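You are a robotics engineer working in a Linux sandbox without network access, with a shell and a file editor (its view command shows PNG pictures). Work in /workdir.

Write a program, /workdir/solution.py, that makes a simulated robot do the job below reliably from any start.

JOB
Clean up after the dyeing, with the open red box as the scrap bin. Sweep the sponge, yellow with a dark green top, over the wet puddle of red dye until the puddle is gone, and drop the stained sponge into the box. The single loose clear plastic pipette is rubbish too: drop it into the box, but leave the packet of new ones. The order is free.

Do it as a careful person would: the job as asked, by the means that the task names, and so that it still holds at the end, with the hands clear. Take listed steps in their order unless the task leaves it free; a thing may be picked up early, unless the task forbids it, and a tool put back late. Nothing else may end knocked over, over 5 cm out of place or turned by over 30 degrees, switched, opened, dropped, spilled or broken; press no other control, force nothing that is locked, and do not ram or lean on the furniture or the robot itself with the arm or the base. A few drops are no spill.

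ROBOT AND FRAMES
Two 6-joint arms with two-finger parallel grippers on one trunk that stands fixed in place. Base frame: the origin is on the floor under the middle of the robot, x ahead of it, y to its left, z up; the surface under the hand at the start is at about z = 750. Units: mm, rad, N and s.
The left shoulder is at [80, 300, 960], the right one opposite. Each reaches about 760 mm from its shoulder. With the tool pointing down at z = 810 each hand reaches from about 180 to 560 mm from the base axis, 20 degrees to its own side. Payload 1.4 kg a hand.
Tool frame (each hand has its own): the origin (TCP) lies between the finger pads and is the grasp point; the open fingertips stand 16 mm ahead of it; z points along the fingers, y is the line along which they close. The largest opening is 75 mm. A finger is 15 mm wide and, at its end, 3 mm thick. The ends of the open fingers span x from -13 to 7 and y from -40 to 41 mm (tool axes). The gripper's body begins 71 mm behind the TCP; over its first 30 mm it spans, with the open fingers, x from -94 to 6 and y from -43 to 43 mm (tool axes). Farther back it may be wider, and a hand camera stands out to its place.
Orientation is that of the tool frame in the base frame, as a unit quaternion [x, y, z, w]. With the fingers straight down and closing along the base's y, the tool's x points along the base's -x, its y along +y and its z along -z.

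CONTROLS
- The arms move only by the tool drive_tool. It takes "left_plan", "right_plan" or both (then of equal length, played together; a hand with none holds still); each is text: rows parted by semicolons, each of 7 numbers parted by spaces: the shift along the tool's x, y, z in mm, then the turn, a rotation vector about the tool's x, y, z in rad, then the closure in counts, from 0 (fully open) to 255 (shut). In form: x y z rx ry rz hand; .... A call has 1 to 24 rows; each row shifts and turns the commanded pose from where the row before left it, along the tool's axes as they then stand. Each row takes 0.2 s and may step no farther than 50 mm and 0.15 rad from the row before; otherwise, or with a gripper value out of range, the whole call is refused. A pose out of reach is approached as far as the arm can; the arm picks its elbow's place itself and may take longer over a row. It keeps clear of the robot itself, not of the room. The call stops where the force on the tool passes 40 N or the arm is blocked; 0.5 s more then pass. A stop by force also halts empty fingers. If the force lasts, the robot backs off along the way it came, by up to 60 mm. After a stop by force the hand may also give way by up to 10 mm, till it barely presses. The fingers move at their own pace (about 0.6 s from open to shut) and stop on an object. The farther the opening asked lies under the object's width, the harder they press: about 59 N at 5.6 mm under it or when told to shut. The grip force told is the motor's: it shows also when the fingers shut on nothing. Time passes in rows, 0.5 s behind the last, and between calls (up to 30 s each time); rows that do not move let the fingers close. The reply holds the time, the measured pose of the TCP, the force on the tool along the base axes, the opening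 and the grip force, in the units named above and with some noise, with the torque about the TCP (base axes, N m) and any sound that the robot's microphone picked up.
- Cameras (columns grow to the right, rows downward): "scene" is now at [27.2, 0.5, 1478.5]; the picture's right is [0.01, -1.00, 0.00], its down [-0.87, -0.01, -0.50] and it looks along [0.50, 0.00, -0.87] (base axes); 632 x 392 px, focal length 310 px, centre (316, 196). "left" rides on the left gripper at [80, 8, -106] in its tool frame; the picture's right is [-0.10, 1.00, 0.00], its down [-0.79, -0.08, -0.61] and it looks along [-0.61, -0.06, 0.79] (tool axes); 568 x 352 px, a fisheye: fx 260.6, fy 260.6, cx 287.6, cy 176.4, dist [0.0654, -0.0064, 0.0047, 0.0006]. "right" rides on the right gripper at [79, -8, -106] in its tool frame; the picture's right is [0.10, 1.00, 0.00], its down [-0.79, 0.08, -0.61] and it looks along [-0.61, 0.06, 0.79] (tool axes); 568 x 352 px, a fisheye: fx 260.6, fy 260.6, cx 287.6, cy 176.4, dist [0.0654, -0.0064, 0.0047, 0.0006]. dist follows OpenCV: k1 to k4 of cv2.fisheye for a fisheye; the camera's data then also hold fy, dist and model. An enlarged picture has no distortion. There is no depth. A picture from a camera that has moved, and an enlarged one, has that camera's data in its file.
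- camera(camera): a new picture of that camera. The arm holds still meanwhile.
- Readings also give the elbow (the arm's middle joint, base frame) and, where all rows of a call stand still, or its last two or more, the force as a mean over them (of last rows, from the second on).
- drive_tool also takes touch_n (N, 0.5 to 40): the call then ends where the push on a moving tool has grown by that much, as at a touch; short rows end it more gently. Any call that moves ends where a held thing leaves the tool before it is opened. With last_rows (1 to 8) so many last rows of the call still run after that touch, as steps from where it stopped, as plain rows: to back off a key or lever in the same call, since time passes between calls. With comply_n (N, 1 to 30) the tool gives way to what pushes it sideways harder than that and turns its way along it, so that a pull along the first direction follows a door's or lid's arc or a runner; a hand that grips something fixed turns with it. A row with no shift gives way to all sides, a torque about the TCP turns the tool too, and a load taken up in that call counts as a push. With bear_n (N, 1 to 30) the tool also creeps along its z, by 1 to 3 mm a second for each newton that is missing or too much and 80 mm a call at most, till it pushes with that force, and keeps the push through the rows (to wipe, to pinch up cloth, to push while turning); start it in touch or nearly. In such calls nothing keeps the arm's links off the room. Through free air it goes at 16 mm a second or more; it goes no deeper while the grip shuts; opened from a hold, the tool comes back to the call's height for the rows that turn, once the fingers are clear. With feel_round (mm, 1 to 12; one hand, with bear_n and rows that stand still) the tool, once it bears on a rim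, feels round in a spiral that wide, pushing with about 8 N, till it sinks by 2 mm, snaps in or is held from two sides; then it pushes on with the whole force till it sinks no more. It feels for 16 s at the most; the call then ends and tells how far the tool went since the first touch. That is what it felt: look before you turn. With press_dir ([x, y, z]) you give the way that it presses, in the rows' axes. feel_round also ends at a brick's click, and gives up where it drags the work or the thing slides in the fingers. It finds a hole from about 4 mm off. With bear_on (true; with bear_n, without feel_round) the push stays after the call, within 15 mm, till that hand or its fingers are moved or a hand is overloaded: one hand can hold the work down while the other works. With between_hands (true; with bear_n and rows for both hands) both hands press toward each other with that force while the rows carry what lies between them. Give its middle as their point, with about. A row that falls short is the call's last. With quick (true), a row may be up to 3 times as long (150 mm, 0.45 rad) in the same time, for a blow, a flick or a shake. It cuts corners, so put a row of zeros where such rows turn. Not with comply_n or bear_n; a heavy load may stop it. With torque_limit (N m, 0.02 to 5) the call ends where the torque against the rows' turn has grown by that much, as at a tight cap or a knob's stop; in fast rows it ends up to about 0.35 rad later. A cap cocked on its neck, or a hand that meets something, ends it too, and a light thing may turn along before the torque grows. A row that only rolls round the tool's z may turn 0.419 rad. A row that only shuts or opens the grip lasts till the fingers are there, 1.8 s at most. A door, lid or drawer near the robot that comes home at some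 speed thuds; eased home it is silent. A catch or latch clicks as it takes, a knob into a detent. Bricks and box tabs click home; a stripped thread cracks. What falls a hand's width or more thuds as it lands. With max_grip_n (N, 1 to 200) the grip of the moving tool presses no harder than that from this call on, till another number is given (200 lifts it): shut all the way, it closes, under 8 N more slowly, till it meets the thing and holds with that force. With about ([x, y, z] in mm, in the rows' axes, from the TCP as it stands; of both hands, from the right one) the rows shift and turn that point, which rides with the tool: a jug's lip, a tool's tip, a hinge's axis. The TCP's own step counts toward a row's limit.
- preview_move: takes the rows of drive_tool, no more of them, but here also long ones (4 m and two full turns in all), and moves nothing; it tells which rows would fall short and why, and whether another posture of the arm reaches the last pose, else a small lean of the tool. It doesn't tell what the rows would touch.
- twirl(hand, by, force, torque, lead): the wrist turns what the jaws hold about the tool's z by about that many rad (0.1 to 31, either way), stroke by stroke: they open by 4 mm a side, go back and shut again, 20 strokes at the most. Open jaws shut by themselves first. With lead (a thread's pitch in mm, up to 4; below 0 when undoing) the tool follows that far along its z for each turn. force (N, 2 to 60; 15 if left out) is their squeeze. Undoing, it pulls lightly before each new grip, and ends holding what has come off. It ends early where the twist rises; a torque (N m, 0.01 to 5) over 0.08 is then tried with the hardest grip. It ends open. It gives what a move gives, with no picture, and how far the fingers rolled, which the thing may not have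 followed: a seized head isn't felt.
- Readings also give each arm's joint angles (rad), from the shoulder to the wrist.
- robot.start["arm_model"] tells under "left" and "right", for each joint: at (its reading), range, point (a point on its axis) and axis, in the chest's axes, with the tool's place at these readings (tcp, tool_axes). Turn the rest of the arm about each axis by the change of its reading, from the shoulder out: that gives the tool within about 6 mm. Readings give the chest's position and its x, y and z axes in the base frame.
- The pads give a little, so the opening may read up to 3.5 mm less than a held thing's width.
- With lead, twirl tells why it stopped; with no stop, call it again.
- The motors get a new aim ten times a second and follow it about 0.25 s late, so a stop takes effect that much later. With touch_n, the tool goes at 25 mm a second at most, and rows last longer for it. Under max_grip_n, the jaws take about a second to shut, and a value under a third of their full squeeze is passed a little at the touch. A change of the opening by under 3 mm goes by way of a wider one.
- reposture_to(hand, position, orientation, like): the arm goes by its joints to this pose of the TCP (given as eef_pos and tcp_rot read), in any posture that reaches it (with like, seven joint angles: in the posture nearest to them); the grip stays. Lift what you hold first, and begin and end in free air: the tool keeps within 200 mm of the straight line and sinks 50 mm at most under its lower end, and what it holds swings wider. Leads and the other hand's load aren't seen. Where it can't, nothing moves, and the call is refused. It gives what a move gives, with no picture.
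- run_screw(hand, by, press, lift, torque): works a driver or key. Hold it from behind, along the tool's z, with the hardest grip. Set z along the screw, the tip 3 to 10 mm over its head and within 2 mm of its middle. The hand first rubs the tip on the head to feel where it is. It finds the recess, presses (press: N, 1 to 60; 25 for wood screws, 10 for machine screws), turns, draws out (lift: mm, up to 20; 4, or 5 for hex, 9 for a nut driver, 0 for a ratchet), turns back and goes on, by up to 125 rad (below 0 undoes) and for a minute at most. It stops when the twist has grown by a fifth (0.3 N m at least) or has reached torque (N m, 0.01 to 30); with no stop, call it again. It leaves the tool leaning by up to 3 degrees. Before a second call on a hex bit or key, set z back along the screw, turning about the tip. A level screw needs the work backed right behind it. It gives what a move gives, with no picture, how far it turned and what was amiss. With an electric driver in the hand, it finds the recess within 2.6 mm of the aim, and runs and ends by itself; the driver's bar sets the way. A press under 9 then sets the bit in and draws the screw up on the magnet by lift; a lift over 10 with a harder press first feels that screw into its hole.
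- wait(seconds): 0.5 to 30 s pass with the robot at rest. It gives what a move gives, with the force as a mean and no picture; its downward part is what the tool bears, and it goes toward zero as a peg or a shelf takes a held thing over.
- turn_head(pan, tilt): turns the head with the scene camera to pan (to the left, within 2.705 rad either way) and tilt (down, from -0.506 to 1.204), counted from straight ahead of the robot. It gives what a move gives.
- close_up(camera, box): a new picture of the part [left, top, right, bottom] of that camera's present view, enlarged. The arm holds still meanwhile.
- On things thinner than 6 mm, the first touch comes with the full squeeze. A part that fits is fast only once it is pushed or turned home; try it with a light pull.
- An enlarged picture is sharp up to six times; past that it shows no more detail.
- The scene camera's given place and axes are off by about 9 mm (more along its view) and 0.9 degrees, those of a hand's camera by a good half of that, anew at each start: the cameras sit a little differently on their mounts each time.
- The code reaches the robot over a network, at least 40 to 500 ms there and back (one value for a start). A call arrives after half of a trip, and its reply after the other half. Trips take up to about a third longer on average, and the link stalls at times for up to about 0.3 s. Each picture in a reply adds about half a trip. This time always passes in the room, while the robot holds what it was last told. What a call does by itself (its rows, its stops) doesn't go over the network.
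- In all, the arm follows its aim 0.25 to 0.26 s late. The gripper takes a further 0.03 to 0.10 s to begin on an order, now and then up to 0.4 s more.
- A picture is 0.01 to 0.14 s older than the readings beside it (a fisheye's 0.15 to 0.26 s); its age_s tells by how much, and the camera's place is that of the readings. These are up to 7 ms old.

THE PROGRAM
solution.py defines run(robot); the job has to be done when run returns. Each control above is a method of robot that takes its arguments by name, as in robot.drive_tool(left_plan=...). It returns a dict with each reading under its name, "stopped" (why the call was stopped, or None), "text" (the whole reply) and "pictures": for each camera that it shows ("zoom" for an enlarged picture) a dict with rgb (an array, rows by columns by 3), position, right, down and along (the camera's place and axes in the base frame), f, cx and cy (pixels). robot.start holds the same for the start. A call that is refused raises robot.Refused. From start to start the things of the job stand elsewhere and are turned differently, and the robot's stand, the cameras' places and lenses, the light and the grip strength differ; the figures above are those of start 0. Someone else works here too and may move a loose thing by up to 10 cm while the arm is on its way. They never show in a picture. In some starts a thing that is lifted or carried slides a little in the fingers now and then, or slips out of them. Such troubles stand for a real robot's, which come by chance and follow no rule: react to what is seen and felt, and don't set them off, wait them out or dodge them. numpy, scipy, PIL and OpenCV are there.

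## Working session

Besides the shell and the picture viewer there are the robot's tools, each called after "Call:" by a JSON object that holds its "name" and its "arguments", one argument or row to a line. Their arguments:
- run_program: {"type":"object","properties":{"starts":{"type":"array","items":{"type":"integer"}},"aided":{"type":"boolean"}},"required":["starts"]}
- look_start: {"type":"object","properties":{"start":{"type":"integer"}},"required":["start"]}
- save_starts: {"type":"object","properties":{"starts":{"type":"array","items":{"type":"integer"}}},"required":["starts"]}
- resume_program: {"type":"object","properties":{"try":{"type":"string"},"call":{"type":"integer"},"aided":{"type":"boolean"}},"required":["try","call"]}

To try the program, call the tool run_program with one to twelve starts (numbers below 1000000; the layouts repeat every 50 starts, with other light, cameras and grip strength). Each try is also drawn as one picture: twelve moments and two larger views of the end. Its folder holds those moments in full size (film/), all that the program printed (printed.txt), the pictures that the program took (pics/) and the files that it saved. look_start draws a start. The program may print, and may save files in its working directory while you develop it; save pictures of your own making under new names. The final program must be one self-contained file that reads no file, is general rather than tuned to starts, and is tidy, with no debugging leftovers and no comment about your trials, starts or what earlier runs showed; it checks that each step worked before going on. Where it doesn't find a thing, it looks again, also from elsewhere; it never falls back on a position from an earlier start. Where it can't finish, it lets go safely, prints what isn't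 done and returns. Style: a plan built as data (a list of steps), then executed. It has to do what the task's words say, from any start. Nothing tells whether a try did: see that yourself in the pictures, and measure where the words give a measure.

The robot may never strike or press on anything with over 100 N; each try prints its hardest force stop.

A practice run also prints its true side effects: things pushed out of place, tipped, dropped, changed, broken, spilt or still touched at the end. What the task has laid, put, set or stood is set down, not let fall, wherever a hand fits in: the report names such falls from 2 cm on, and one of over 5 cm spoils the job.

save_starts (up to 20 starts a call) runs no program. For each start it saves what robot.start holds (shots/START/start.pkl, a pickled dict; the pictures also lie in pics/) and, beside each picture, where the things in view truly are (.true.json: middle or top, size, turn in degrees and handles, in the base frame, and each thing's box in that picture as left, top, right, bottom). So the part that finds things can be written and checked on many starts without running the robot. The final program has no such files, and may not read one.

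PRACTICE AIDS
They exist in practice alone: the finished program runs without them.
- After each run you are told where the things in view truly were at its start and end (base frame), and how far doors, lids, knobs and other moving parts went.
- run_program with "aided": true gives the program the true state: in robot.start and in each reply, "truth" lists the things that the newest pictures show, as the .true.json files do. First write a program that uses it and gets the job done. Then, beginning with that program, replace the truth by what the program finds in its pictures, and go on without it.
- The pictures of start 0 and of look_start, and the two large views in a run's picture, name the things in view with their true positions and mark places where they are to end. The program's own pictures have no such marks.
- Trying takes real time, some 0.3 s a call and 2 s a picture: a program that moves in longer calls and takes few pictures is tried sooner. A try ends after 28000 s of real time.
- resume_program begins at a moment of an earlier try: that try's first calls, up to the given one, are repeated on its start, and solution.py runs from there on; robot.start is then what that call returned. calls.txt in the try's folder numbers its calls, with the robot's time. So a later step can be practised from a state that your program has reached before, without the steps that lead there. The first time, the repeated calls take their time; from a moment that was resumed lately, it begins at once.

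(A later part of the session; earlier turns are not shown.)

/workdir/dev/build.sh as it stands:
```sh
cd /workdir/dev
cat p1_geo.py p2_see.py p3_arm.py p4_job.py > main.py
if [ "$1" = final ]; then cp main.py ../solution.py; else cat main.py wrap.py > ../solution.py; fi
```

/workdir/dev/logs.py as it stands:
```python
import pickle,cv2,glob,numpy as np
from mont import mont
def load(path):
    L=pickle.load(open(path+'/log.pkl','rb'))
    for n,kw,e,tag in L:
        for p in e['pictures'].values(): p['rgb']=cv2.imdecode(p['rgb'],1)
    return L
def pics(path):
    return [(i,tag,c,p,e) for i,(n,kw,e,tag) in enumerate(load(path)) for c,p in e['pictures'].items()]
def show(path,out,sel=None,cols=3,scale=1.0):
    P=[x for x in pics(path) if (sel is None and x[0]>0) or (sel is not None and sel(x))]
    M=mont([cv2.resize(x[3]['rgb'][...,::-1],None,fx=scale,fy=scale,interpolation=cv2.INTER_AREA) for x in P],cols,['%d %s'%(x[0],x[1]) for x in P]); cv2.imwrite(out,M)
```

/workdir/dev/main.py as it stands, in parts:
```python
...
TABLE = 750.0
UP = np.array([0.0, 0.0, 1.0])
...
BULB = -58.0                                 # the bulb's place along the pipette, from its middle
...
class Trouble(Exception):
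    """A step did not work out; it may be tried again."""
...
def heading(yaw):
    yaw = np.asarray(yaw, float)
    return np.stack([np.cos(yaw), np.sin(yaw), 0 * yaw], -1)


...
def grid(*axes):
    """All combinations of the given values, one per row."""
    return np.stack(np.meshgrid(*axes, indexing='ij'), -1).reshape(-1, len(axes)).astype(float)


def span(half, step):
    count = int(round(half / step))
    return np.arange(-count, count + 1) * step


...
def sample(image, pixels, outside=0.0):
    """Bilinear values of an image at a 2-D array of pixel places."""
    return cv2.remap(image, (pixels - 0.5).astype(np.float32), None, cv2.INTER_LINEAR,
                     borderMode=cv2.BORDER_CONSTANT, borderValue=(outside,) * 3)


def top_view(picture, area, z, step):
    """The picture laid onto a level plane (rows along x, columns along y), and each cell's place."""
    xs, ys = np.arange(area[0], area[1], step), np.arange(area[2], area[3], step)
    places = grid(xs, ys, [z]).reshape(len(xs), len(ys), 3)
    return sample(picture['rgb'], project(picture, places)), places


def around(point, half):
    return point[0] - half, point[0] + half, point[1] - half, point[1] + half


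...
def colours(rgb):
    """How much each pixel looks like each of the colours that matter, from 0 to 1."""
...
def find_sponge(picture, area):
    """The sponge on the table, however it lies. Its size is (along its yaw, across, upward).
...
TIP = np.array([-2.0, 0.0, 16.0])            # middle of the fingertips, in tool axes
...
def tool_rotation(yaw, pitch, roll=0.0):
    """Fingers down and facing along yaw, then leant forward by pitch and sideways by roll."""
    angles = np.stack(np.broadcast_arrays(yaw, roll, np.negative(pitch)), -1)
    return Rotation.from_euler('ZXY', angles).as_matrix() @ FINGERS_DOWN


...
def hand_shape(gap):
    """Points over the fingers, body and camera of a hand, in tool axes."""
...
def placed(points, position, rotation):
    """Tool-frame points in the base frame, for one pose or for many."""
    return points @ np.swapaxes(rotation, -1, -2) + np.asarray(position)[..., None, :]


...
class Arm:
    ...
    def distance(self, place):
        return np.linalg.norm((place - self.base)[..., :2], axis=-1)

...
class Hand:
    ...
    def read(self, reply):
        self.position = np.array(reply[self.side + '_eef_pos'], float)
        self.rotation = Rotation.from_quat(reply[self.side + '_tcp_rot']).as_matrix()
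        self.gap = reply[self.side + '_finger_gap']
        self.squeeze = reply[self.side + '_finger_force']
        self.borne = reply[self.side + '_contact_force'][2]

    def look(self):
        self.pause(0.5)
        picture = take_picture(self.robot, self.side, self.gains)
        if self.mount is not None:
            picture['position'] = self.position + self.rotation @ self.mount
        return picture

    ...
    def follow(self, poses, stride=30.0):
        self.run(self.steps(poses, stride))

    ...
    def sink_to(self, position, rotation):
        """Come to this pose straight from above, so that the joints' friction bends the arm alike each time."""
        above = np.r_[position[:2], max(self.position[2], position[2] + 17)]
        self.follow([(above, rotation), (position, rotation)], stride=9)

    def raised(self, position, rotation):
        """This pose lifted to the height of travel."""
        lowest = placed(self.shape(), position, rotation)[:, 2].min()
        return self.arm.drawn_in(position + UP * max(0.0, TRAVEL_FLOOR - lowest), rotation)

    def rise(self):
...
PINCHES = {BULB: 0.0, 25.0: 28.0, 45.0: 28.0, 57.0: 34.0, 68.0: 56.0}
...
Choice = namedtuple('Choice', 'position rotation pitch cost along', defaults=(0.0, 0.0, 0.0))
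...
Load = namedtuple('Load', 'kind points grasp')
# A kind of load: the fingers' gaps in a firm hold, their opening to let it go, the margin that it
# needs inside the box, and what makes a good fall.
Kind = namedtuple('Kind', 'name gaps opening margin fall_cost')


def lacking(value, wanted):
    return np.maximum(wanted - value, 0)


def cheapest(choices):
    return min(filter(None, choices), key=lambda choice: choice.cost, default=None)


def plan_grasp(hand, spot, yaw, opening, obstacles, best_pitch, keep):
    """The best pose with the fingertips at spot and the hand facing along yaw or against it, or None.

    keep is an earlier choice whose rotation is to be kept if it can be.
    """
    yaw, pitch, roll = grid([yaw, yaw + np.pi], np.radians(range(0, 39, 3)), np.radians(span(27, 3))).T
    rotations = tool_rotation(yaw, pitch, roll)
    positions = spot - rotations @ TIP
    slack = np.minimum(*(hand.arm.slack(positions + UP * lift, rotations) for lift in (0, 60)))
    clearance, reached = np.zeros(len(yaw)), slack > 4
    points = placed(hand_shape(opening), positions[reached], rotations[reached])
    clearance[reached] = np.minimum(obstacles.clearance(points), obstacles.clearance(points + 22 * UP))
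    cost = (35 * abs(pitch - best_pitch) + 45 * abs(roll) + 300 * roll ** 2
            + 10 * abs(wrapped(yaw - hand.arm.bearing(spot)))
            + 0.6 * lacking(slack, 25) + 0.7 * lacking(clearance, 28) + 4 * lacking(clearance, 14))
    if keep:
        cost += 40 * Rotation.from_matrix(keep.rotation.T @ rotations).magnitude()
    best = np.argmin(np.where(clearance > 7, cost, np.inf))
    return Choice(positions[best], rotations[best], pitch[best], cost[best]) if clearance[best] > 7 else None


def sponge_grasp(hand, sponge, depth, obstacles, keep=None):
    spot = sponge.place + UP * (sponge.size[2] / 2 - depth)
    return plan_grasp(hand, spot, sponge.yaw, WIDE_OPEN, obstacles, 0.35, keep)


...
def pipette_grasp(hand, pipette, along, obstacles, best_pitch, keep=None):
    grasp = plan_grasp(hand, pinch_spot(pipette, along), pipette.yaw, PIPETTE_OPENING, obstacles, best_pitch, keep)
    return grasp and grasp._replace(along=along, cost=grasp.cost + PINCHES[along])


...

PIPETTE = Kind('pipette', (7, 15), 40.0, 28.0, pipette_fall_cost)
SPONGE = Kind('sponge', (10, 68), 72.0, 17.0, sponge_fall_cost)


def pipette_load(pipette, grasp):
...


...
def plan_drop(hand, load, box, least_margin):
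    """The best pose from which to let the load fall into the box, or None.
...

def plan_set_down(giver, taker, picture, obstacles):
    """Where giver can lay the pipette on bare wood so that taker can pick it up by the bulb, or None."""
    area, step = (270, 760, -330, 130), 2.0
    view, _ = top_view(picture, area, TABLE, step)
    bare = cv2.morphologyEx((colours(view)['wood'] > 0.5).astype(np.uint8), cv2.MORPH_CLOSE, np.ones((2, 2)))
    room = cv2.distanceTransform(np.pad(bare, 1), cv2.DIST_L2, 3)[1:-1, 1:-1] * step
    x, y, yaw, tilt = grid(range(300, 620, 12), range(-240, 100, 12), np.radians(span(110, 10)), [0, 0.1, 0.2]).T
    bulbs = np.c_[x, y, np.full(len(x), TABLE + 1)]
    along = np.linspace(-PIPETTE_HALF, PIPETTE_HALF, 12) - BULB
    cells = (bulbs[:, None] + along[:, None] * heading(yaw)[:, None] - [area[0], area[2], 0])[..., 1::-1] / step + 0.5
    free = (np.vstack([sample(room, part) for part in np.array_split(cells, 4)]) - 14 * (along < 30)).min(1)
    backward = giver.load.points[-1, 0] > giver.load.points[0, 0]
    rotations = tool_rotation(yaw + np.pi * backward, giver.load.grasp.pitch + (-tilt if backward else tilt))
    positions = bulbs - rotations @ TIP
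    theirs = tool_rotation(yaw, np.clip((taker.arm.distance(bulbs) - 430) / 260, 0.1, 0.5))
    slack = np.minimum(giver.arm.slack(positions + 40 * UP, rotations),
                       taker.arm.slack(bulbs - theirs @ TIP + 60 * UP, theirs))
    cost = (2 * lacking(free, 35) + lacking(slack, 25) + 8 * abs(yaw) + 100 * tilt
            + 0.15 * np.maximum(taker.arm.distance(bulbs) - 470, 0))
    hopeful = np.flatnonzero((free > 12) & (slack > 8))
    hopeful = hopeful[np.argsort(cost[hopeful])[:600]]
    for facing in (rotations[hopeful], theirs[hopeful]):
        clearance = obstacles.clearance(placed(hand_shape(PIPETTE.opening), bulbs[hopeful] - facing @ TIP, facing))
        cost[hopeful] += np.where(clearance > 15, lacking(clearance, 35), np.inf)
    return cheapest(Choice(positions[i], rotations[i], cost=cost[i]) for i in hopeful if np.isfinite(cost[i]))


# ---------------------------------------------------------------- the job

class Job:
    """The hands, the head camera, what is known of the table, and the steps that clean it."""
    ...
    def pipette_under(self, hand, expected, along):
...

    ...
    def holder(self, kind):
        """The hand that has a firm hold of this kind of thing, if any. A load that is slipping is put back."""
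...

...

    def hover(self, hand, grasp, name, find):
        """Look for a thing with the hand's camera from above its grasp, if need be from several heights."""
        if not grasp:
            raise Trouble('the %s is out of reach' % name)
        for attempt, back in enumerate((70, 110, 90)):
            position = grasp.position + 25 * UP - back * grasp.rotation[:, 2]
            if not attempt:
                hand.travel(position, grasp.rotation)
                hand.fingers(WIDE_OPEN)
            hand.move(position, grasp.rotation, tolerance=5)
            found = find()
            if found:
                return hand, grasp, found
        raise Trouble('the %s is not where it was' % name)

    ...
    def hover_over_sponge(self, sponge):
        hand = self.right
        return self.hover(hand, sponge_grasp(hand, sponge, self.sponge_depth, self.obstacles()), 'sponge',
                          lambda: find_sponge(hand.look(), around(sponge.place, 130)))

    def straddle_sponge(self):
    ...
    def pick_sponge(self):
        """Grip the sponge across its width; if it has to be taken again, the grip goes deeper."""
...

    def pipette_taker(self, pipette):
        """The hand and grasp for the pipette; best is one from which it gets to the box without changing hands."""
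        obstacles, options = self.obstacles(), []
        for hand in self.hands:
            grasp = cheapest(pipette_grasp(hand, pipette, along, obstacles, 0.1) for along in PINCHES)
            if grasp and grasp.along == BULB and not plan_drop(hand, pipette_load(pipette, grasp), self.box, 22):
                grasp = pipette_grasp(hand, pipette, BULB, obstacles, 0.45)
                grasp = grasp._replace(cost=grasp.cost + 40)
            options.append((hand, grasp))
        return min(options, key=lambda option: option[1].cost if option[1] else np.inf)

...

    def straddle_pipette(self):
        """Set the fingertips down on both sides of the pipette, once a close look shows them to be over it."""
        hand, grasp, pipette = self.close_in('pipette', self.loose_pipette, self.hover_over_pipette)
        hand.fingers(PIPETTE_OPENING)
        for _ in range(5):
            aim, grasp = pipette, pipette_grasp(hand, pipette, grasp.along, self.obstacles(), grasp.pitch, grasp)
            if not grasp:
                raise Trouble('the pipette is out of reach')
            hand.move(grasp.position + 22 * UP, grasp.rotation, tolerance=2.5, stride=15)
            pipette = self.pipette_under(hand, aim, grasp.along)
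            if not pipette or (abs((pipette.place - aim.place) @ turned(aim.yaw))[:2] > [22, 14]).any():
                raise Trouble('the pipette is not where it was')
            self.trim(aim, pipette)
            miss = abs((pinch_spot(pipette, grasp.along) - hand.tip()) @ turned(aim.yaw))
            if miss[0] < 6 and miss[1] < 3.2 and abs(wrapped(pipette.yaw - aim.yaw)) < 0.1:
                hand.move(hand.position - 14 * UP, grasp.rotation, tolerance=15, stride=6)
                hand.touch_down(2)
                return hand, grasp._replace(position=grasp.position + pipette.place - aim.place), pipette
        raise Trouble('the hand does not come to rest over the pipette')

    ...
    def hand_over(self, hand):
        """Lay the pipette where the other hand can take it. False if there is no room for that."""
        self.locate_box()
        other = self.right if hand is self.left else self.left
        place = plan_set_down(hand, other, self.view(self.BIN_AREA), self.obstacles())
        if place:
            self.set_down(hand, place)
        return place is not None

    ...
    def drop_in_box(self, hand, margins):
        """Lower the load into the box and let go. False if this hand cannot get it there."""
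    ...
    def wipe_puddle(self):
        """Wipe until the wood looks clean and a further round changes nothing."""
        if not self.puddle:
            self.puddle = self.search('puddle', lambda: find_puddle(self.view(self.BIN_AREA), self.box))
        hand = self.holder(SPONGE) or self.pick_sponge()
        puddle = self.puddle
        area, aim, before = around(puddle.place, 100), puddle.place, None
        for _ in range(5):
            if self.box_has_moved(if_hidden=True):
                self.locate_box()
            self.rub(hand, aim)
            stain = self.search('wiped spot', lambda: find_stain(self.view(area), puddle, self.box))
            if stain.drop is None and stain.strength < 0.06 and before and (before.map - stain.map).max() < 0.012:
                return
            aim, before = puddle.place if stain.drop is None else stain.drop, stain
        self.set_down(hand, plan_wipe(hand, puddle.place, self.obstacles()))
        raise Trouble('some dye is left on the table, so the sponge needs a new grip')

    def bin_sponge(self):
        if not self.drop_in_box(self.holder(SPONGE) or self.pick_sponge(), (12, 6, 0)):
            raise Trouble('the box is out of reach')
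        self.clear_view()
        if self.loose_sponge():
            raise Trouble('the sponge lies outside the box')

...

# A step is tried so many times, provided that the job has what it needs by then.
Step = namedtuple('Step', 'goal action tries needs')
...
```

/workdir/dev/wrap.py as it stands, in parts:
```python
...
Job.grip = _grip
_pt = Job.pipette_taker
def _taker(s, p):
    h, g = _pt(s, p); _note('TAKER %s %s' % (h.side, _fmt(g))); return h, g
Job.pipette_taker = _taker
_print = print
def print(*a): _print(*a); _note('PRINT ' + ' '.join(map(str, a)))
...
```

```bash
cd /workdir && cat dev/p2_see.py
```

```text
# ---------------------------------------------------------------- seeing

Thing = namedtuple('Thing', 'place yaw score size', defaults=(None,))
WOOD = np.array([1.0, 0.66, 0.44])           # the table's colour once a picture is balanced
STEEP_WOOD = np.array([1.0, 0.63, 0.40])     # the same from the head, which sees less of its sheen


def apart(one, other):
    return np.linalg.norm((one.place - other.place)[:2])


def wood_gains(rgb, due=WOOD):
    """Channel gains that take out a camera's colour cast, judged by the table's wood."""
    pixels = rgb[(rgb[..., 0] > 110) & (rgb[..., 0] < 245)] + 1.0
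    tones, wood = pixels / pixels[:, :1], due
    for spread in (0.6, 0.4, 0.25, 0.2):
        alike = tones[(abs(np.log(tones / wood)) < spread * np.array([1, 1, 1.7])).all(1)]
        if len(alike) > 500:
            wood = np.median(alike, 0)
    return due / wood


def colours(rgb):
    """How much each pixel looks like each of the colours that matter, from 0 to 1."""
    r, g, b = cv2.split(cv2.GaussianBlur(rgb, (0, 0), 0.7) + 1.0)
    tint, lit = b / g - g / r, ramp(r, 25, 40)
    sponge = ramp(tint, -0.12, -0.21)
    scourer = np.maximum(ramp(g / r, 0.72, 0.88) * ramp(r, 150, 115), ramp(g / r, 0.98, 1.1))
    return {
        'red': ramp(g / r, 0.24, 0.17) * lit,
        'lining': np.maximum(ramp(tint, 0.08, 0.15) * ramp(g / r, 0.28, 0.38), ramp(b / r, 0.6, 0.7)),
        'green': sponge * scourer * ramp(b / g, 0.88, 0.76) * ramp(g, 8, 14),
        'yellow': sponge * (1 - scourer) * ramp(g / r, 0.34, 0.40) * lit,
        'wood': ramp(g / r, 0.44, 0.50) * ramp(abs(tint - 0.02), 0.15, 0.11) * ramp(r, 70, 90),
        'hand': ramp(r - b, 32, 22) * ramp(r, 105, 85) * ramp(g - b, 14, 9) * ramp(g / r, 0.35, 0.5),
    }


def blobs(mask, least):
    """The pixel places of each connected patch of a mask, the largest first."""
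    _, labels, stats, _ = cv2.connectedComponentsWithStats(mask.astype(np.uint8))
    order = [i for i in np.argsort(-stats[:, 4]) if i and stats[i, 4] >= least]
    return [np.argwhere(labels == i)[:, ::-1] + 0.5 for i in order]


def softened(image, sigma=1.2):
    return cv2.GaussianBlur(image, (0, 0), sigma)


def cuboid_skin(size, step):
    """Points spread over the faces of an upright cuboid, with their outward normals."""
    ticks = [(np.arange(n) + 0.5) / n * s - s / 2 for s in size for n in [int(np.ceil(s / step))]]
    points, normals = [], []
    for axis, sign in grid([0, 1, 2], [-1, 1]).astype(int):
        face = grid(*[[sign * size[axis] / 2] if a == axis else ticks[a] for a in range(3)])
        points.append(face)
        normals.append(np.tile(np.eye(3)[axis] * sign, (len(face), 1)))
    return np.vstack(points), np.vstack(normals)


def stood(points, poses, z):
    """The points of a thing for each of its poses (x, y, yaw) at height z."""
    return points @ turned(poses[:, 2]).transpose(0, 2, 1) + np.c_[poses[:, :2], np.full(len(poses), z)][:, None]


def best_pose(scores, guess, reach, shift, yaws):
    """The (x, y, yaw) within reach of the guess that scores best, and its score; searched from coarse to fine."""
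    poses, turn = np.r_[guess[:2], 0.0] + grid(span(reach, shift), span(reach, shift), yaws), yaws[1] - yaws[0]
    for _ in range(6):
        score = np.hstack([scores(part) for part in np.array_split(poses, len(poses) // 5000 + 1)])
        best, shift, turn = poses[np.argmax(score)], shift / 2, turn / 2
        poses = best + grid(span(2 * shift, shift), span(2 * shift, shift), span(2 * turn, turn))
    return best, float(score.max())


def fit_cuboid(picture, skin, paints, guess, period, reach):
    """Place and yaw at which a painted cuboid matches the picture best.

    paints is a list of (which skin points, map of their colour).
    """
    points, normals = skin

    def scores(poses):
        world, outward = stood(points, poses, guess[2]), stood(normals, poses * [0, 0, 1], 0)
        sight = picture['position'] - world
        weight = np.maximum((outward * sight).sum(-1), 0) / np.linalg.norm(sight, axis=-1) ** 3
        pixels = project(picture, world)
        match = sum((sample(paint, pixels[:, which], 0.5) * weight[:, which]).sum(1) for which, paint in paints)
        return match / weight.sum(1)

    pose, score = best_pose(scores, guess, reach, reach / 3, np.arange(0, period, np.pi / 12))
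    return Thing(np.r_[pose[:2], guess[2]], pose[2], score)


def best_of(things, least):
    return max((thing for thing in things if thing.score > least), key=lambda thing: thing.score, default=None)


def find_box(picture):
    """The open box: red walls with a gold ribbon, under an opening that shows the pale lining."""
    paint = colours(picture['rgb'])
    hidden = 0.5 * paint['hand']
    inside = np.maximum.reduce([paint['lining'] * (1 - hidden), 0.7 * paint['green'], 0.6 * paint['yellow'], hidden])
    walls = np.maximum.reduce([paint['red'], 0.7 * paint['yellow'], hidden])
    skin = cuboid_skin([2 * BOX_HALF, 2 * BOX_HALF, BOX_HEIGHT], 10)
    opening = skin[1][:, 2] > 0
    paints = [(opening, softened(inside)), (~opening, softened(walls))]
    found = []
    for patch in blobs(cv2.dilate(paint['red'], np.ones((5, 5))) > 0.5, 300)[:6]:
        guess = on_level(picture, patch, TABLE + BOX_HEIGHT / 2).mean(0) + [45, 0, 0]
        if within(guess, (330, 930, -450, 200)):
            found.append(fit_cuboid(picture, skin, paints, guess, np.pi / 2, 75))
    return best_of(found, 0.6)


def box_corners(box, margin=3.0):
    half = BOX_HALF + margin
    return grid([-half, half], [-half, half], [-BOX_HEIGHT / 2, BOX_HEIGHT / 2]) @ turned(box.yaw).T + box.place


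def pot_shape():
    """Points on the pot's rim, on each rod of its handle, and on all the rest. It leans on the handle, along -x."""
    ring = heading(np.radians(np.arange(0, 360, 6)))
    rim = ring * (61 + 6 * np.exp(-(ring[:, :1] / 0.22) ** 2))
    rods = [np.linspace([-61, 15.5 * side, -4], [-174, 10 * side, -4], 24) for side in (-1, 1, -0.5, 0, 0.5)]
    bowl = [ring * radius - UP * np.interp(radius, [32, 40, 46, 52, 61], [52, 40, 26, 12, 0])
            for radius in (4, 12, 20, 28, 36, 42, 46, 50, 55)]
    hook = np.linspace([61, 0, 0], [86, 0, -4], 5)
    lean = Rotation.from_rotvec([0, -0.3, 0])
    return [lean.apply(part) + UP * 62 for part in (rim, *rods[:2], np.vstack([*rods[2:], *bowl, hook]))]


def pot_parts(pot):
    return [part @ turned(pot.yaw).T + pot.place for part in pot_shape()]


def pot_outlines(pot):
    """The pot's rim, taken closely, and each rod of its handle, made a little wider."""
    rim, *rods, _ = pot_parts(pot)
    wider = 2.5 * heading(np.arange(6) * np.pi / 3)
    return [rim + 0.02 * (rim.mean(0) - rim), *((rod[:, None] + wider).reshape(-1, 3) for rod in rods)]


def find_pot(picture, area):
    """The melting pot, by edges that run along its rim and handle. Its place is on the table, under the bowl."""
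    level, eye = TABLE + 50, np.asarray(picture['position'])
    view, _ = top_view(picture, area, level, 1.0)
    slopes = np.gradient(softened(np.log(view[..., 1] + 12), 1.2))
    across = 2 * np.arctan2(slopes[1], slopes[0])
    edges = softened(np.dstack([np.cos(across), np.sin(across)]) * ramp(np.hypot(*slopes), 0.02, 0.1)[..., None], 2.0)
    rim, *rods, _ = (part[::2] for part in pot_shape())
    points = np.vstack([rim, *rods])
    normals = np.r_[np.linspace(0, 2 * np.pi, len(rim), endpoint=False), np.full(len(points) - len(rim), np.pi / 2)]

    def scores(poses):
        world = stood(points, poses, TABLE)
        flat = eye + (world - eye) * (level - eye[2]) / (world[..., 2:] - eye[2])
        edge = sample(edges, (flat[..., :2] - [area[0], area[2]])[..., ::-1] + 0.5)
        match = (edge * heading(2 * (normals + poses[:, 2:]))[..., :2]).sum(-1)
        return 0.65 * match[:, :len(rim)].mean(1) + 0.35 * match[:, len(rim):].mean(1)

    middle, reach = np.reshape(area, (2, 2)).mean(1), (area[1] - area[0]) / 2 - 50
    pose, score = best_pose(scores, middle, reach, 5.0, np.radians(np.arange(0, 360, 5)))
    return best_of([Thing(np.r_[pose[:2], TABLE], pose[2], score)], 0.42)


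def behind(picture, bodies, places):
    """Which of these places the picture shows within the outline of a body, each given by its points."""
    mask = np.zeros(picture['rgb'].shape[:2], np.float32)
    for points in bodies:
        pixels = np.clip(project(picture, points), -20000, 20000)
        cv2.fillConvexPoly(mask, cv2.convexHull(pixels.astype(np.int32)), 1.0)
    return sample(mask, project(picture, places)) > 0.5


def behind_box(picture, box, places):
    return behind(picture, [box_corners(box)], places)


def find_sponge(picture, area):
    """The sponge on the table, however it lies. Its size is (along its yaw, across, upward).

    A poor fit, as of a sponge that is partly hidden, counts only if some of its green shows.
    """
    paint = colours(picture['rgb'])
    green, yellow = (softened(np.maximum(paint[name], 0.3 * paint['hand'])) for name in ('green', 'yellow'))
    lies = [((0, 1, 2), 2, 1), ((0, 1, 2), 2, -1), ((0, 2, 1), 1, 1), ((1, 2, 0), 1, 1)]
    found = []
    for patch in blobs(green + yellow > 0.7, 150)[:8]:
        places = on_level(picture, patch, TABLE + 20)
        middle = np.median(places, 0)
        if not within(middle, area) or np.ptp(places, axis=0).max() < 45:
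            continue
        for order, axis, sign in lies:
            size = SPONGE_SIZE[list(order)]
            skin = cuboid_skin(size, 6)
            scourer = sign * skin[0][:, axis] > SPONGE_SIZE[2] / 2 - SPONGE_GREEN
            fit = fit_cuboid(picture, skin, [(scourer, green), (~scourer, yellow)],
                             np.r_[middle[:2], TABLE + size[2] / 2], np.pi if axis == 2 else 2 * np.pi, 30)
            if fit.score > 0.78:
                return fit._replace(size=size)
            if paint['green'][tuple(patch.astype(int).T[::-1])].mean() > 0.04:
                found.append(fit._replace(size=size))
    return best_of(found, 0.58)


def gauge_sponge(picture, sponge, fingers):
    """The sponge as seen from close above: its edges tell its middle, and its seeming width how far off it is."""
    paint = colours(picture['rgb'])
    across, top = span(sponge.size[1] / 2 + 15, 0.5), UP * (sponge.size[2] / 2 - 1)
    strip = grid(span(12, 2), across, [0]).reshape(-1, len(across), 3) @ turned(sponge.yaw).T + sponge.place + top
    seen = ~behind(picture, fingers, strip)
    cover = (seen * sample(paint['green'] + paint['yellow'], project(picture, strip))).mean(0) + 1e-6
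    sight = cover @ strip.mean(0) / cover.sum() - picture['position']
    scale = np.clip((sponge.size[1] + 1) / (0.5 * cover.sum()), 0.85, 1.08)
    return sponge._replace(place=picture['position'] + scale * sight - top)


def find_puddle(picture, box):
    """The puddle: a round, deep red patch that lies flat on the wood. Its size is its radius."""
    step = 1.5
    view, places = top_view(picture, WORK_AREA, TABLE, step)
    paint = colours(view)
    found = []
    for patch in blobs((paint['red'] > 0.5) & ~behind_box(picture, box, places), 150):
        hull = cv2.convexHull(patch.astype(np.int32))
        centre, radius = cv2.minEnclosingCircle(hull)
        ring = np.array(centre) + (radius + 5) * heading(np.linspace(0, 2 * np.pi, 40))[None, :, :2]
        on_wood = sample(paint['wood'], ring).mean()
        if 14 < radius * step < 60 and on_wood > 0.55 and cv2.contourArea(hull) > 0.45 * np.pi * radius ** 2:
            found.append(Thing(places[int(centre[1]), int(centre[0])], 0.0, on_wood * len(patch), radius * step))
    return best_of(found, 0)


# What is left after wiping: the place of the largest drop, if any, and the film of dye, at its reddest and as a map.
Stain = namedtuple('Stain', 'drop strength map')


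def find_stain(picture, puddle, box):
    """What is redder than clean wood at the puddle's place and around it. None if the place is hidden."""
    view, places = top_view(picture, around(puddle.place, puddle.size + 55), TABLE, 0.5)
    view = softened(view, 2)
    r, g, b = cv2.split(view + 6.0)
    table = colours(view)['wood'] + ramp(g / r, 0.5, 0.44) * ramp(r, 40, 60) > 0.5
    table = cv2.morphologyEx(table.astype(np.uint8), cv2.MORPH_CLOSE, np.ones((15, 15))) > 0
    table &= ~behind(picture, [box_corners(box, 12)], places)
    beyond = np.linalg.norm((places - puddle.place)[..., :2], axis=-1) - puddle.size
    spot, surround = beyond < 0, table & (beyond > 15)
    if table[spot].mean() < 0.6 or surround.sum() < 8000:
        return None
    tone = np.log(r / g)
    ground = np.maximum(cv2.morphologyEx(tone, cv2.MORPH_OPEN, np.ones((41, 41))), np.median(tone[surround]))
    drops = blobs((tone > ground + 0.22) & table & (beyond < 50), 4)
    drop = places[tuple(drops[0].mean(0)[::-1].astype(int))] if drops else None
    film = np.where(g < 0.3 * r, 0.3, np.log(r * b / (g * g)))
    film = softened(np.where(table, film - np.median(film[surround]), 0).astype(np.float32), 12)
    return Stain(drop, float(film[spot].max()), film[beyond < 25])


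def haze_map(picture, area, bodies):
    """Narrow strips with more blue than wood and bamboo have: clear plastic adds it to what lies under it.

    Gives this haze in 1 mm cells, and which cells are seen and not behind one of the bodies.
    """
    view, places = top_view(picture, area, TABLE + PIPETTE_RADIUS, 0.5)
    r, g, b = cv2.split(view + 4.0)
    seen = ((view.max(-1) > 0) & ~behind(picture, bodies, places))[::2, ::2]
    haze = softened(b - 0.82 * g * np.sqrt(g / r), 1.4)[::2, ::2]
    disc = cv2.getStructuringElement(cv2.MORPH_ELLIPSE, (21, 21))
    ground = cv2.erode(np.where(seen, softened(haze, 1.0), 255), disc)
    ground = softened(cv2.dilate(np.where(seen, ground, -255), disc).clip(-30), 1.0)
    return np.clip(haze - ground, -3, 18) * seen, np.float32(seen)


def pipette_pattern(step, focus):
    """Cells over a pipette near one place along it, as (along, across) from its middle, and the haze due in each."""
    along = span(88, step)
    cells = np.stack(np.meshgrid(along[abs(along - focus) < 110], span(10, step)), -1)
    half = np.interp(cells[..., 0], [-81, -78, -73, -43, -35, 28, 50, 77, 81],
                     [-1.5, 4, 6.5, 6.5, 3.8, 3.8, 2.7, 1.2, -1.5])
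    depth = half - abs(cells[..., 1])
    return cells, ramp(depth, -1.3 * step, 1.3 * step) * (1 + 0.7 * ramp(depth, 3.5, 1))


def map_patches(image, poses, cells):
    """What a map of 1 mm cells holds at these cells around each pose (row, column, yaw)."""
    places = cells.reshape(-1, 2) @ turned(poses[:, 2])[:, :2, :2].transpose(0, 2, 1) + poses[:, None, :2]
    return sample(image, places.reshape(-1, cells.shape[1], 2)[..., ::-1] + 0.5).reshape(-1, *cells.shape[:2])


def likeness(patches, seen, pattern, axis):
    """Correlation of the seen part of each patch with the pattern, apart from their means along these axes."""
    count = seen.sum(axis, keepdims=True) + 1e-3
    patches, pattern = (each - (each * seen).sum(axis, keepdims=True) / count for each in (patches, pattern))
    power = ((seen * patches ** 2).sum((1, 2)) + 100) * ((0.3 + 0.7 * seen) * pattern ** 2).sum((1, 2))
    return (seen * patches * pattern).sum((1, 2)) / np.sqrt(power)


def pipette_candidates(haze, yaws, focus):
    """Poses (row, column, yaw) in a haze map at which a pipette's outline fits roughly."""
    cells, pattern = pipette_pattern(2, focus)
    haze, reach = softened(haze), span(np.hypot(*haze.shape) / 2, 2)
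    everywhere = np.stack(np.meshgrid(reach, reach), -1)
    grain = np.float32(everywhere.sum(-1) % 4 / 4)
    found = []
    for yaw in yaws:
        middle = np.r_[np.array(haze.shape) / 2, yaw]
        fit = cv2.matchTemplate(map_patches(haze, middle[None], everywhere)[0] + grain, pattern, cv2.TM_CCOEFF_NORMED)
        _, score, _, (column, row) = cv2.minMaxLoc(fit)
        found.append((score, middle + turned(yaw) @ [*(everywhere[row, column] - cells[0, 0]), 0]))
    distinct = []
    for _, pose in sorted(found, key=lambda match: -match[0]):
        if all(np.linalg.norm((pose - other)[:2]) > 60 or abs(wrapped(pose[2] - other[2])) > 0.2 for other in distinct):
            distinct.append(pose)
    return distinct[:8]


def find_pipette(picture, area, least, bodies, yaws=span(np.pi, 0.043), focus=0.0):
    """The loose pipette; its yaw points from the bulb to the tip.

    It has to fit as a whole, and also in what sets it apart from any straight line.
    """
    haze, seen = haze_map(picture, area, bodies)
    cells, pattern = pipette_pattern(1, focus)
    found = []
    for best in pipette_candidates(haze, yaws, focus):
        for reach, slide, shift, turn in ((60, 4, 1.2, 0.02), (9, 3, 1, 0.015), (2.4, 0.8, 0.3, 0.005)):
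            poses = best + grid(span(reach, slide), span(2 * shift, shift), span(2 * turn, turn)) @ turned(best[2]).T
            patches = map_patches(haze, poses, cells), map_patches(seen, poses, cells)
            fits = np.array([likeness(*patches, pattern, axis) for axis in ((-2, -1), -1)])
            pick = np.argmax(fits.sum(0))
            best = poses[pick]
        found.append(Thing(np.r_[best[:2] + [area[0], area[2]], TABLE + PIPETTE_RADIUS], best[2], fits[:, pick].min()))
    return best_of(found, least)


def camera_mount(pictures, position, rotation, gap):
    """Where a hand's camera truly sits (tool axes), told by the open fingertips.

    The pictures are from different poses, the last one from the pose given: only the
    fingers are dark in all of them. None if the fingertips are not made out.
    """
    picture = pictures[-1]
    dark = True
    for each in pictures:
        r, _, b = cv2.split(softened(each['rgb'], 0.7))
        dark &= r < np.where(b > 0.8 * r, 0.45, 0.3) * np.percentile(r, 92)
    patches = blobs(cv2.morphologyEx(dark.astype(np.uint8), cv2.MORPH_OPEN, np.ones((2, 2))), 2000)
    if not patches:
        return None
    fingers = np.vstack(patches)
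    lhs, rhs = [], []
    for side in (-1, 1):
        tip = position + rotation @ [4.0, side * (gap / 2 + 1.7), 16.0]
        near = fingers[(abs(fingers - project(picture, tip)) < 32).all(1)]
        if len(near) < 30:
            return None
        top = near[near[:, 1] < near[:, 1].min() + 2.5]
        ray = rays(picture, [top[:, 0].mean(), top[:, 1].min() - 1.5])
        across = np.eye(3) - np.outer(ray, ray) / (ray @ ray)
        lhs.append(across)
        rhs.append(across @ (tip - picture['position']))
    shift, misfit = np.linalg.lstsq(np.vstack(lhs), np.hstack(rhs), rcond=None)[:2]
    if np.linalg.norm(shift) > 26 or misfit[0] > 5:
        return None
    return (picture['position'] + shift - position) @ rotation
```

```bash
cd /workdir/dev && for f in p1_geo p2_see p3_arm p4_job; do cp $f.py $f.bak38; done && python3 - <<'EOF'
import re
def sub(s, a, b):
    assert s.count(a) == 1, (s.count(a), a)
    return s.replace(a, b)
s = open('p3_arm.py').read()
s = sub(s, """        self.follow([(above, rotation), (position, rotation)], stride=9)
""", """        self.follow([(above, rotation), (position, rotation)], stride=9)
        for _ in range(3):
            short = self.position[2] - position[2]
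            if short < 4 or self.borne > 7:
                return
            self.follow([(self.position - short * UP, self.rotation)], stride=9)
""")
open('p3_arm.py', 'w').write(s)

s = open('p4_job.py').read()
s = sub(s, """# A kind of load: the fingers' gaps in a firm hold, their opening to let it go, the margin that it
# needs inside the box, and what makes a good fall.
Kind = namedtuple('Kind', 'name gaps opening margin fall_cost')
""", """# A kind of load: the fingers' gaps in a firm hold, their opening to let it go, the margin that it needs inside the
# box, what makes a good fall, the table that it takes up (discs along it, from the fingers), how it may be laid down.
Kind = namedtuple('Kind', 'name gaps opening margin fall_cost footprint tilts')
""")
s = sub(s, """def plan_grasp(hand, spot""", """def dearer(choice, extra):
    return choice and choice._replace(cost=choice.cost + extra)


def plan_grasp(hand, spot""")
s = sub(s, """    return grasp and grasp._replace(along=along, cost=grasp.cost + PINCHES[along])
""", """    return grasp and dearer(grasp._replace(along=along), PINCHES[along])
""")
s = sub(s, """PIPETTE = Kind('pipette', (7, 15), 40.0, 28.0, pipette_fall_cost)
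SPONGE = Kind('sponge', (10, 68), 72.0, 17.0, sponge_fall_cost)
""", """PIPETTE = Kind('pipette', (7, 15), 40.0, 28.0, pipette_fall_cost,
               footprint=[(along, 14 * (along < 30)) for along in np.linspace(-21, 137, 12)], tilts=[0, 0.15, 0.3, 0.45])
SPONGE = Kind('sponge', (10, 68), 72.0, 17.0, sponge_fall_cost, footprint=[(-25, 34), (0, 36), (25, 34)], tilts=[0])
""")
a = s.index("def plan_set_down"); b = s.index("# ---------------------------------------------------------------- the job")
s = s[:a] + '''def plan_set_down(giver, taker, picture, obstacles):
    """Where giver can lay its load on bare wood so that taker can pick it up, or None."""
    kind, points, grasp = giver.load
    area, step = (270, 760, -330, 130), 2.0
    view, _ = top_view(picture, area, TABLE, step)
    bare = cv2.morphologyEx((colours(view)['wood'] > 0.5).astype(np.uint8), cv2.MORPH_CLOSE, np.ones((2, 2)))
    room = cv2.distanceTransform(np.pad(bare, 1), cv2.DIST_L2, 3)[1:-1, 1:-1] * step
    height = (grasp.position + grasp.rotation @ TIP)[2]
    options = grid(range(300, 620, 12), range(-240, 100, 12), [height], np.radians(span(110, 10)), kind.tilts)
    spots, yaw, tilt = options[:, :3], options[:, 3], options[:, 4]
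    along, radius = np.transpose(kind.footprint)
    cells = (spots[:, None] + along[:, None] * heading(yaw)[:, None] - [area[0], area[2], 0])[..., 1::-1] / step + 0.5
    free = (np.vstack([sample(room, part) for part in np.array_split(cells, 4)]) - radius).min(1)
    backward = kind is PIPETTE and points[-1, 0] > points[0, 0]
    rotations = tool_rotation(yaw + np.pi * backward, grasp.pitch + (-tilt if backward else tilt))
    positions = spots - rotations @ TIP
    theirs = tool_rotation(yaw, np.clip((taker.arm.distance(spots) - 430) / 260, 0.1, 0.5))
    slack = np.minimum(giver.arm.slack(positions + 40 * UP, rotations),
                       taker.arm.slack(spots - theirs @ TIP + 60 * UP, theirs))
    cost = (2 * lacking(free, 35) + lacking(slack, 25) + 8 * abs(yaw) + 100 * tilt
            + 0.15 * np.maximum(taker.arm.distance(spots) - 470, 0))
    hopeful = np.flatnonzero((free > 12) & (slack > 8))
    hopeful = hopeful[np.argsort(cost[hopeful])[:600]]
    for facing in (rotations[hopeful], theirs[hopeful]):
        clearance = obstacles.clearance(placed(hand_shape(kind.opening), spots[hopeful] - facing @ TIP, facing))
        cost[hopeful] += np.where(clearance > 15, lacking(clearance, 35), np.inf)
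    return cheapest(Choice(positions[i], rotations[i], cost=cost[i]) for i in hopeful if np.isfinite(cost[i]))


''' + s[b:]

s = sub(s, """    def hover(self, hand, grasp, name, find):
""", '''    def taker(self, plan):
        """The hand for which this plan gives the cheapest grasp, and that grasp."""
        options = [(hand, plan(hand)) for hand in self.hands]
        return min(options, key=lambda option: option[1].cost if option[1] else np.inf)

    def hover(self, hand, grasp, name, find):
''')
s = sub(s, """        hand = self.right
        return self.hover(hand, sponge_grasp(hand, sponge, self.sponge_depth, self.obstacles()), 'sponge',
                          lambda: find_sponge(hand.look(), around(sponge.place, 130)))
""", """        hand, grasp = self.taker(lambda hand: dearer(sponge_grasp(hand, sponge, self.sponge_depth, self.obstacles()),
                                                     30 if hand is self.left else 0))
        return self.hover(hand, grasp, 'sponge', lambda: find_sponge(hand.look(), around(sponge.place, 130)))
""")
a = s.index("    def pipette_taker"); b = s.index("    def straddle_pipette")
s = s[:a] + '''    def take_sponge(self):
        """The hand with the sponge: the right one if it can be, since that reaches both the puddle and the box."""
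        for _ in range(3):
            hand = self.holder(SPONGE) or self.pick_sponge()
            if hand is self.right or not self.hand_over(hand):
                return hand
        raise Trouble('the sponge does not get to the right hand')

    def best_pinch(self, hand, pipette):
        """This hand's grasp of the pipette. To pass it on, the hand has to lean forward and so reach farther."""
        obstacles = self.obstacles()
        swings = [pipette_grasp(hand, pipette, along, obstacles, 0.1) for along in PINCHES if along != BULB]
        grasp = pipette_grasp(hand, pipette, BULB, obstacles, 0.1)
        if grasp and not plan_drop(hand, pipette_load(pipette, grasp), self.box, 22):
            return dearer(cheapest([pipette_grasp(hand, pipette, BULB, obstacles, 0.45), *swings]), 40)
        return cheapest([grasp, *swings])

    def hover_over_pipette(self, pipette):
        hand, grasp = self.taker(lambda hand: self.best_pinch(hand, pipette))
        return self.hover(hand, grasp, 'pipette', lambda: self.pipette_under(hand, pipette, grasp.along))

''' + s[b:]
s = sub(s, '"""Lay the pipette where the other hand can take it.', '"""Lay the load where the other hand can take it.')
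s = sub(s, """        hand = self.holder(SPONGE) or self.pick_sponge()
        puddle = self.puddle
""", """        hand, puddle = self.take_sponge(), self.puddle
""")
s = sub(s, "self.drop_in_box(self.holder(SPONGE) or self.pick_sponge(), (12, 6, 0))", "self.drop_in_box(self.take_sponge(), (12, 6, 0))")
a = s.index("# A step is tried so many times")
s = s[:a] + '''# A step is tried so many times, provided that the job has what it needs by then and its goal is not yet reached.
Step = namedtuple('Step', 'goal action tries needs')

LET_GO = Step('let go and move the hands clear', Job.stand_clear, tries=2, needs=[])
PLAN = [
    Step('find the box', Job.get_ready, tries=2, needs=[]),
    Step('drop the pipette into the box', Job.bin_pipette, tries=6, needs=['box']),
    Step('wipe up the puddle', Job.wipe_puddle, tries=6, needs=['box']),
    Step('drop the sponge into the box', Job.bin_sponge, tries=6, needs=['box', 'sponge_used']),
    Step('drop the pipette into the box', Job.bin_pipette, tries=4, needs=['box']),    # there is more room by now
    LET_GO,
]


def carry_out(job, step):
    if not all(getattr(job, need) for need in step.needs):
        return False
    for _ in range(step.tries):
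        try:
            step.action(job)
            return True
        except (Trouble, job.robot.Refused) as trouble:
            print('%s: %s' % (step.goal, trouble))
    return False


def run(robot):
    job, reached = Job(robot), {}
    for step in PLAN:
        reached[step.goal] = reached.get(step.goal) or carry_out(job, step)
        if not reached[step.goal]:
            carry_out(job, LET_GO)
    for goal, done in reached.items():
        print('%s: %s' % (goal, 'done' if done else 'NOT DONE'))
'''
open('p4_job.py', 'w').write(s)

s = open('wrap.py').read()
s = sub(s, """_pt = Job.pipette_taker
""", """_pt = Job.taker
""")
s = sub(s, "Job.pipette_taker = _taker", "Job.taker = _taker")
open('wrap.py', 'w').write(s)
EOF
sh build.sh; awk 'length>120 {print FILENAME": "FNR}' main.py; python3 -c "import main"; cat ../runs/038_start219/trace.txt | head -60
```

```text
main.py: 886
7 t7 camera_mount [  82.1   11.2 -106.1]
11 t11 camera_mount [  77.7   -5.8 -104.3]
12 t11 find_box [ 709.4 -208.   798.5] yaw 78 s 0.899 
12 t11 PRINT find the box: done
13 t11 find_box [ 709.5 -208.1  798.5] yaw 78 s 0.899 
14 t11 find_pot [588.4  80.  750. ] yaw 1 s 0.670 
14 t11 find_pipette [561.2 177.5 756.3] yaw 34 s 0.807 
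15 t11 find_pipette [561.2 177.5 756.3] yaw 34 s 0.890 
15 t11 plan_drop None
15 t11 plan_drop [ 649. -242.  897.] ypr[ 65.  -6. -43.] cost 0 along 0
15 t11 TAKER right [504. 139. 763.] ypr[34. 36.  0.] cost 30 along -58
21 t33 find_pipette [577.4 167.4 756.3] yaw 39 s 0.531 
30 t42 find_pipette [553.9 153.8 756.3] yaw 39 s 0.484 
30 t42 PRINT drop the pipette into the box: the pipette is not where it was
35 t53 find_box [ 725.6 -218.3  798.5] yaw 78 s 0.898 
36 t53 find_pot [615.8  62.3 750. ] yaw 357 s 0.610 
36 t53 find_pipette [579.4 139.  756.3] yaw 39 s 0.730 
37 t53 find_pipette [578.8 138.5 756.3] yaw 39 s 0.824 
37 t53 plan_drop None
37 t53 TAKER left [530. 103. 767.] ypr[39. -0. -9.] cost 118 along -58
41 t69 find_pipette [545.3 134.9 756.3] yaw 37 s 0.737 
44 t75 find_box [ 725.6 -218.3  798.5] yaw 78 s 0.898 
45 t75 find_pot [615.8  62.3 750. ] yaw 357 s 0.603 
45 t75 find_pipette [579.4 139.  756.3] yaw 39 s 0.727 
46 t75 find_pipette [578.8 138.5 756.3] yaw 39 s 0.825 
46 t75 plan_drop None
46 t75 TAKER left [530. 103. 767.] ypr[39. -0. -9.] cost 118 along -58
50 t92 find_pipette [545.4 134.6 756.3] yaw 37 s 0.734 
56 t98 find_pipette [547.8 133.4 756.3] yaw 37 s 0.693 
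64 t106 find_pipette [546.1 132.5 756.3] yaw 37 s 0.584 
72 t114 find_pipette [551.3 131.2 756.3] yaw 29 s 0.767 
78 t120 find_pipette [550.6 130.8 756.3] yaw 29 s 0.834 
80 t125 GRIP left [497. 104. 767.] ypr[29. -0. -9.] cost 65 along -58 at [497. 106. 769.]
81 t126    gap 11.9
81 t126 plan_swing 0.0
83 t129 plan_drop None
85 t132 find_box [ 697.3 -225.9  798.5] yaw 78 s 0.899 
86 t132 plan_set_down None
86 t132 plan_drop None
86 t132 plan_drop None
86 t132 plan_drop None
87 t132 find_box [ 697.3 -225.8  798.5] yaw 78 s 0.901 
88 t132 plan_set_down None
88 t132 plan_drop None
88 t132 plan_drop None
88 t132 PRINT drop the pipette into the box: neither hand gets the pipette to the box
88 t132 plan_drop None
89 t132 find_box [ 697.2 -225.9  798.5] yaw 78 s 0.901 
90 t132 plan_set_down None
90 t132 plan_drop None
90 t132 plan_drop None
90 t132 plan_drop None
91 t132 find_box [ 697.2 -225.8  798.5] yaw 78 s 0.901 
92 t132 plan_set_down None
92 t132 plan_drop None
92 t132 plan_drop None
92 t132 PRINT drop the pipette into the box: neither hand gets the pipette to the box
92 t132 plan_drop None
93 t132 find_box [ 697.3 -225.8  798.5] yaw 78 s 0.901 
94 t132 plan_set_down None
```

```bash
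cd /workdir/dev && python3 - <<'EOF'
s = open('p4_job.py').read()
a = """PIPETTE = Kind('pipette', (7, 15), 40.0, 28.0, pipette_fall_cost,
               footprint=[(along, 14 * (along < 30)) for along in np.linspace(-21, 137, 12)], tilts=[0, 0.15, 0.3, 0.45])
SPONGE = Kind('sponge', (10, 68), 72.0, 17.0, sponge_fall_cost, footprint=[(-25, 34), (0, 36), (25, 34)], tilts=[0])
"""
b = """PIPETTE = Kind('pipette', gaps=(7, 15), opening=40.0, margin=28.0, fall_cost=pipette_fall_cost,
               footprint=[(at, 14 * (at < 30)) for at in np.linspace(-21, 137, 12)], tilts=[0, 0.15, 0.3, 0.45])
SPONGE = Kind('sponge', gaps=(10, 68), opening=72.0, margin=17.0, fall_cost=sponge_fall_cost,
              footprint=[(-25, 34), (0, 36), (25, 34)], tilts=[0])
"""
assert a in s
open('p4_job.py', 'w').write(s.replace(a, b))
EOF
sh build.sh; awk 'length>120 {print FILENAME": "FNR}' main.py; python3 -c "import main"; cat ev.py
```

```text
import sys,glob
from logs import *
from main import *
V=[]
for run in sorted(glob.glob('../runs/%s_*'%sys.argv[1]),key=lambda r:int(r.split('start')[1])):
    L=load(run); last={}; ev=[]
    for i,(n,kw,e,tag) in enumerate(L):
        for t in e.get('truth',[]):
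            if t['name'] in ('pipette','sponge','gift box'):
                v=np.array(t['centre']); o=last.get(t['name']); last[t['name']]=v
                if o is not None and np.linalg.norm(v-o)>(3 if t['name']=='gift box' else 7) and (t['name']=='gift box' or 'rub' not in tag and max(v[2],o[2])<(763 if t['name']=='pipette' else 790)): ev.append('%d:%s%s@%s'%(i,t['name'][:3],(v-o).astype(int),tag.split('/')[-1][:8]))
    tr=open(run+'/trace.txt').read().splitlines()
    st=[l.split('strength')[1].split()[0] for l in tr if 'strength' in l]
    g=[int(l.split()[0]) for l in tr if 'GRIP right' in l and 'along 0' in l]
    gaps=g and ['%.0f'%e['right_finger_gap'] for n,kw,e,t in L[g[0]+1:g[0]+4]]
    print(run.split('/')[-1],'stain',*st,'| gaps',*gaps,'|',*ev,'|',*[l.split(': ')[-1] for l in tr if ('PRINT' in l and not l.endswith(': done')) or 'STOP' in l],'swings',sum('SWUNG' in l for l in tr),'relay',sum('plan_set_down' in l for l in tr))
    w=[l for l in tr if 'find_puddle [' in l]
    if not w or not st: continue
    c=np.array(w[0].split('[')[1].split(']')[0].split(),float); g=np.ones(3)
    k=[int(l.split()[0]) for l in tr if 'strength' in l]
    ims=[top_view(balanced(L[j][2]['pictures']['zoom'],g),around(c,100),TABLE,1.25)[0][::-1,::-1,::-1] for j in (int(w[0].split()[0]),k[0],k[-1])]
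    im=np.clip(np.vstack(ims),0,255).astype(np.uint8).copy(); cv2.putText(im,run.split('start')[1],(2,14),0,0.5,(255,255,255)); V.append(im)
cv2.imwrite('../out/m.png',np.hstack(V))
```

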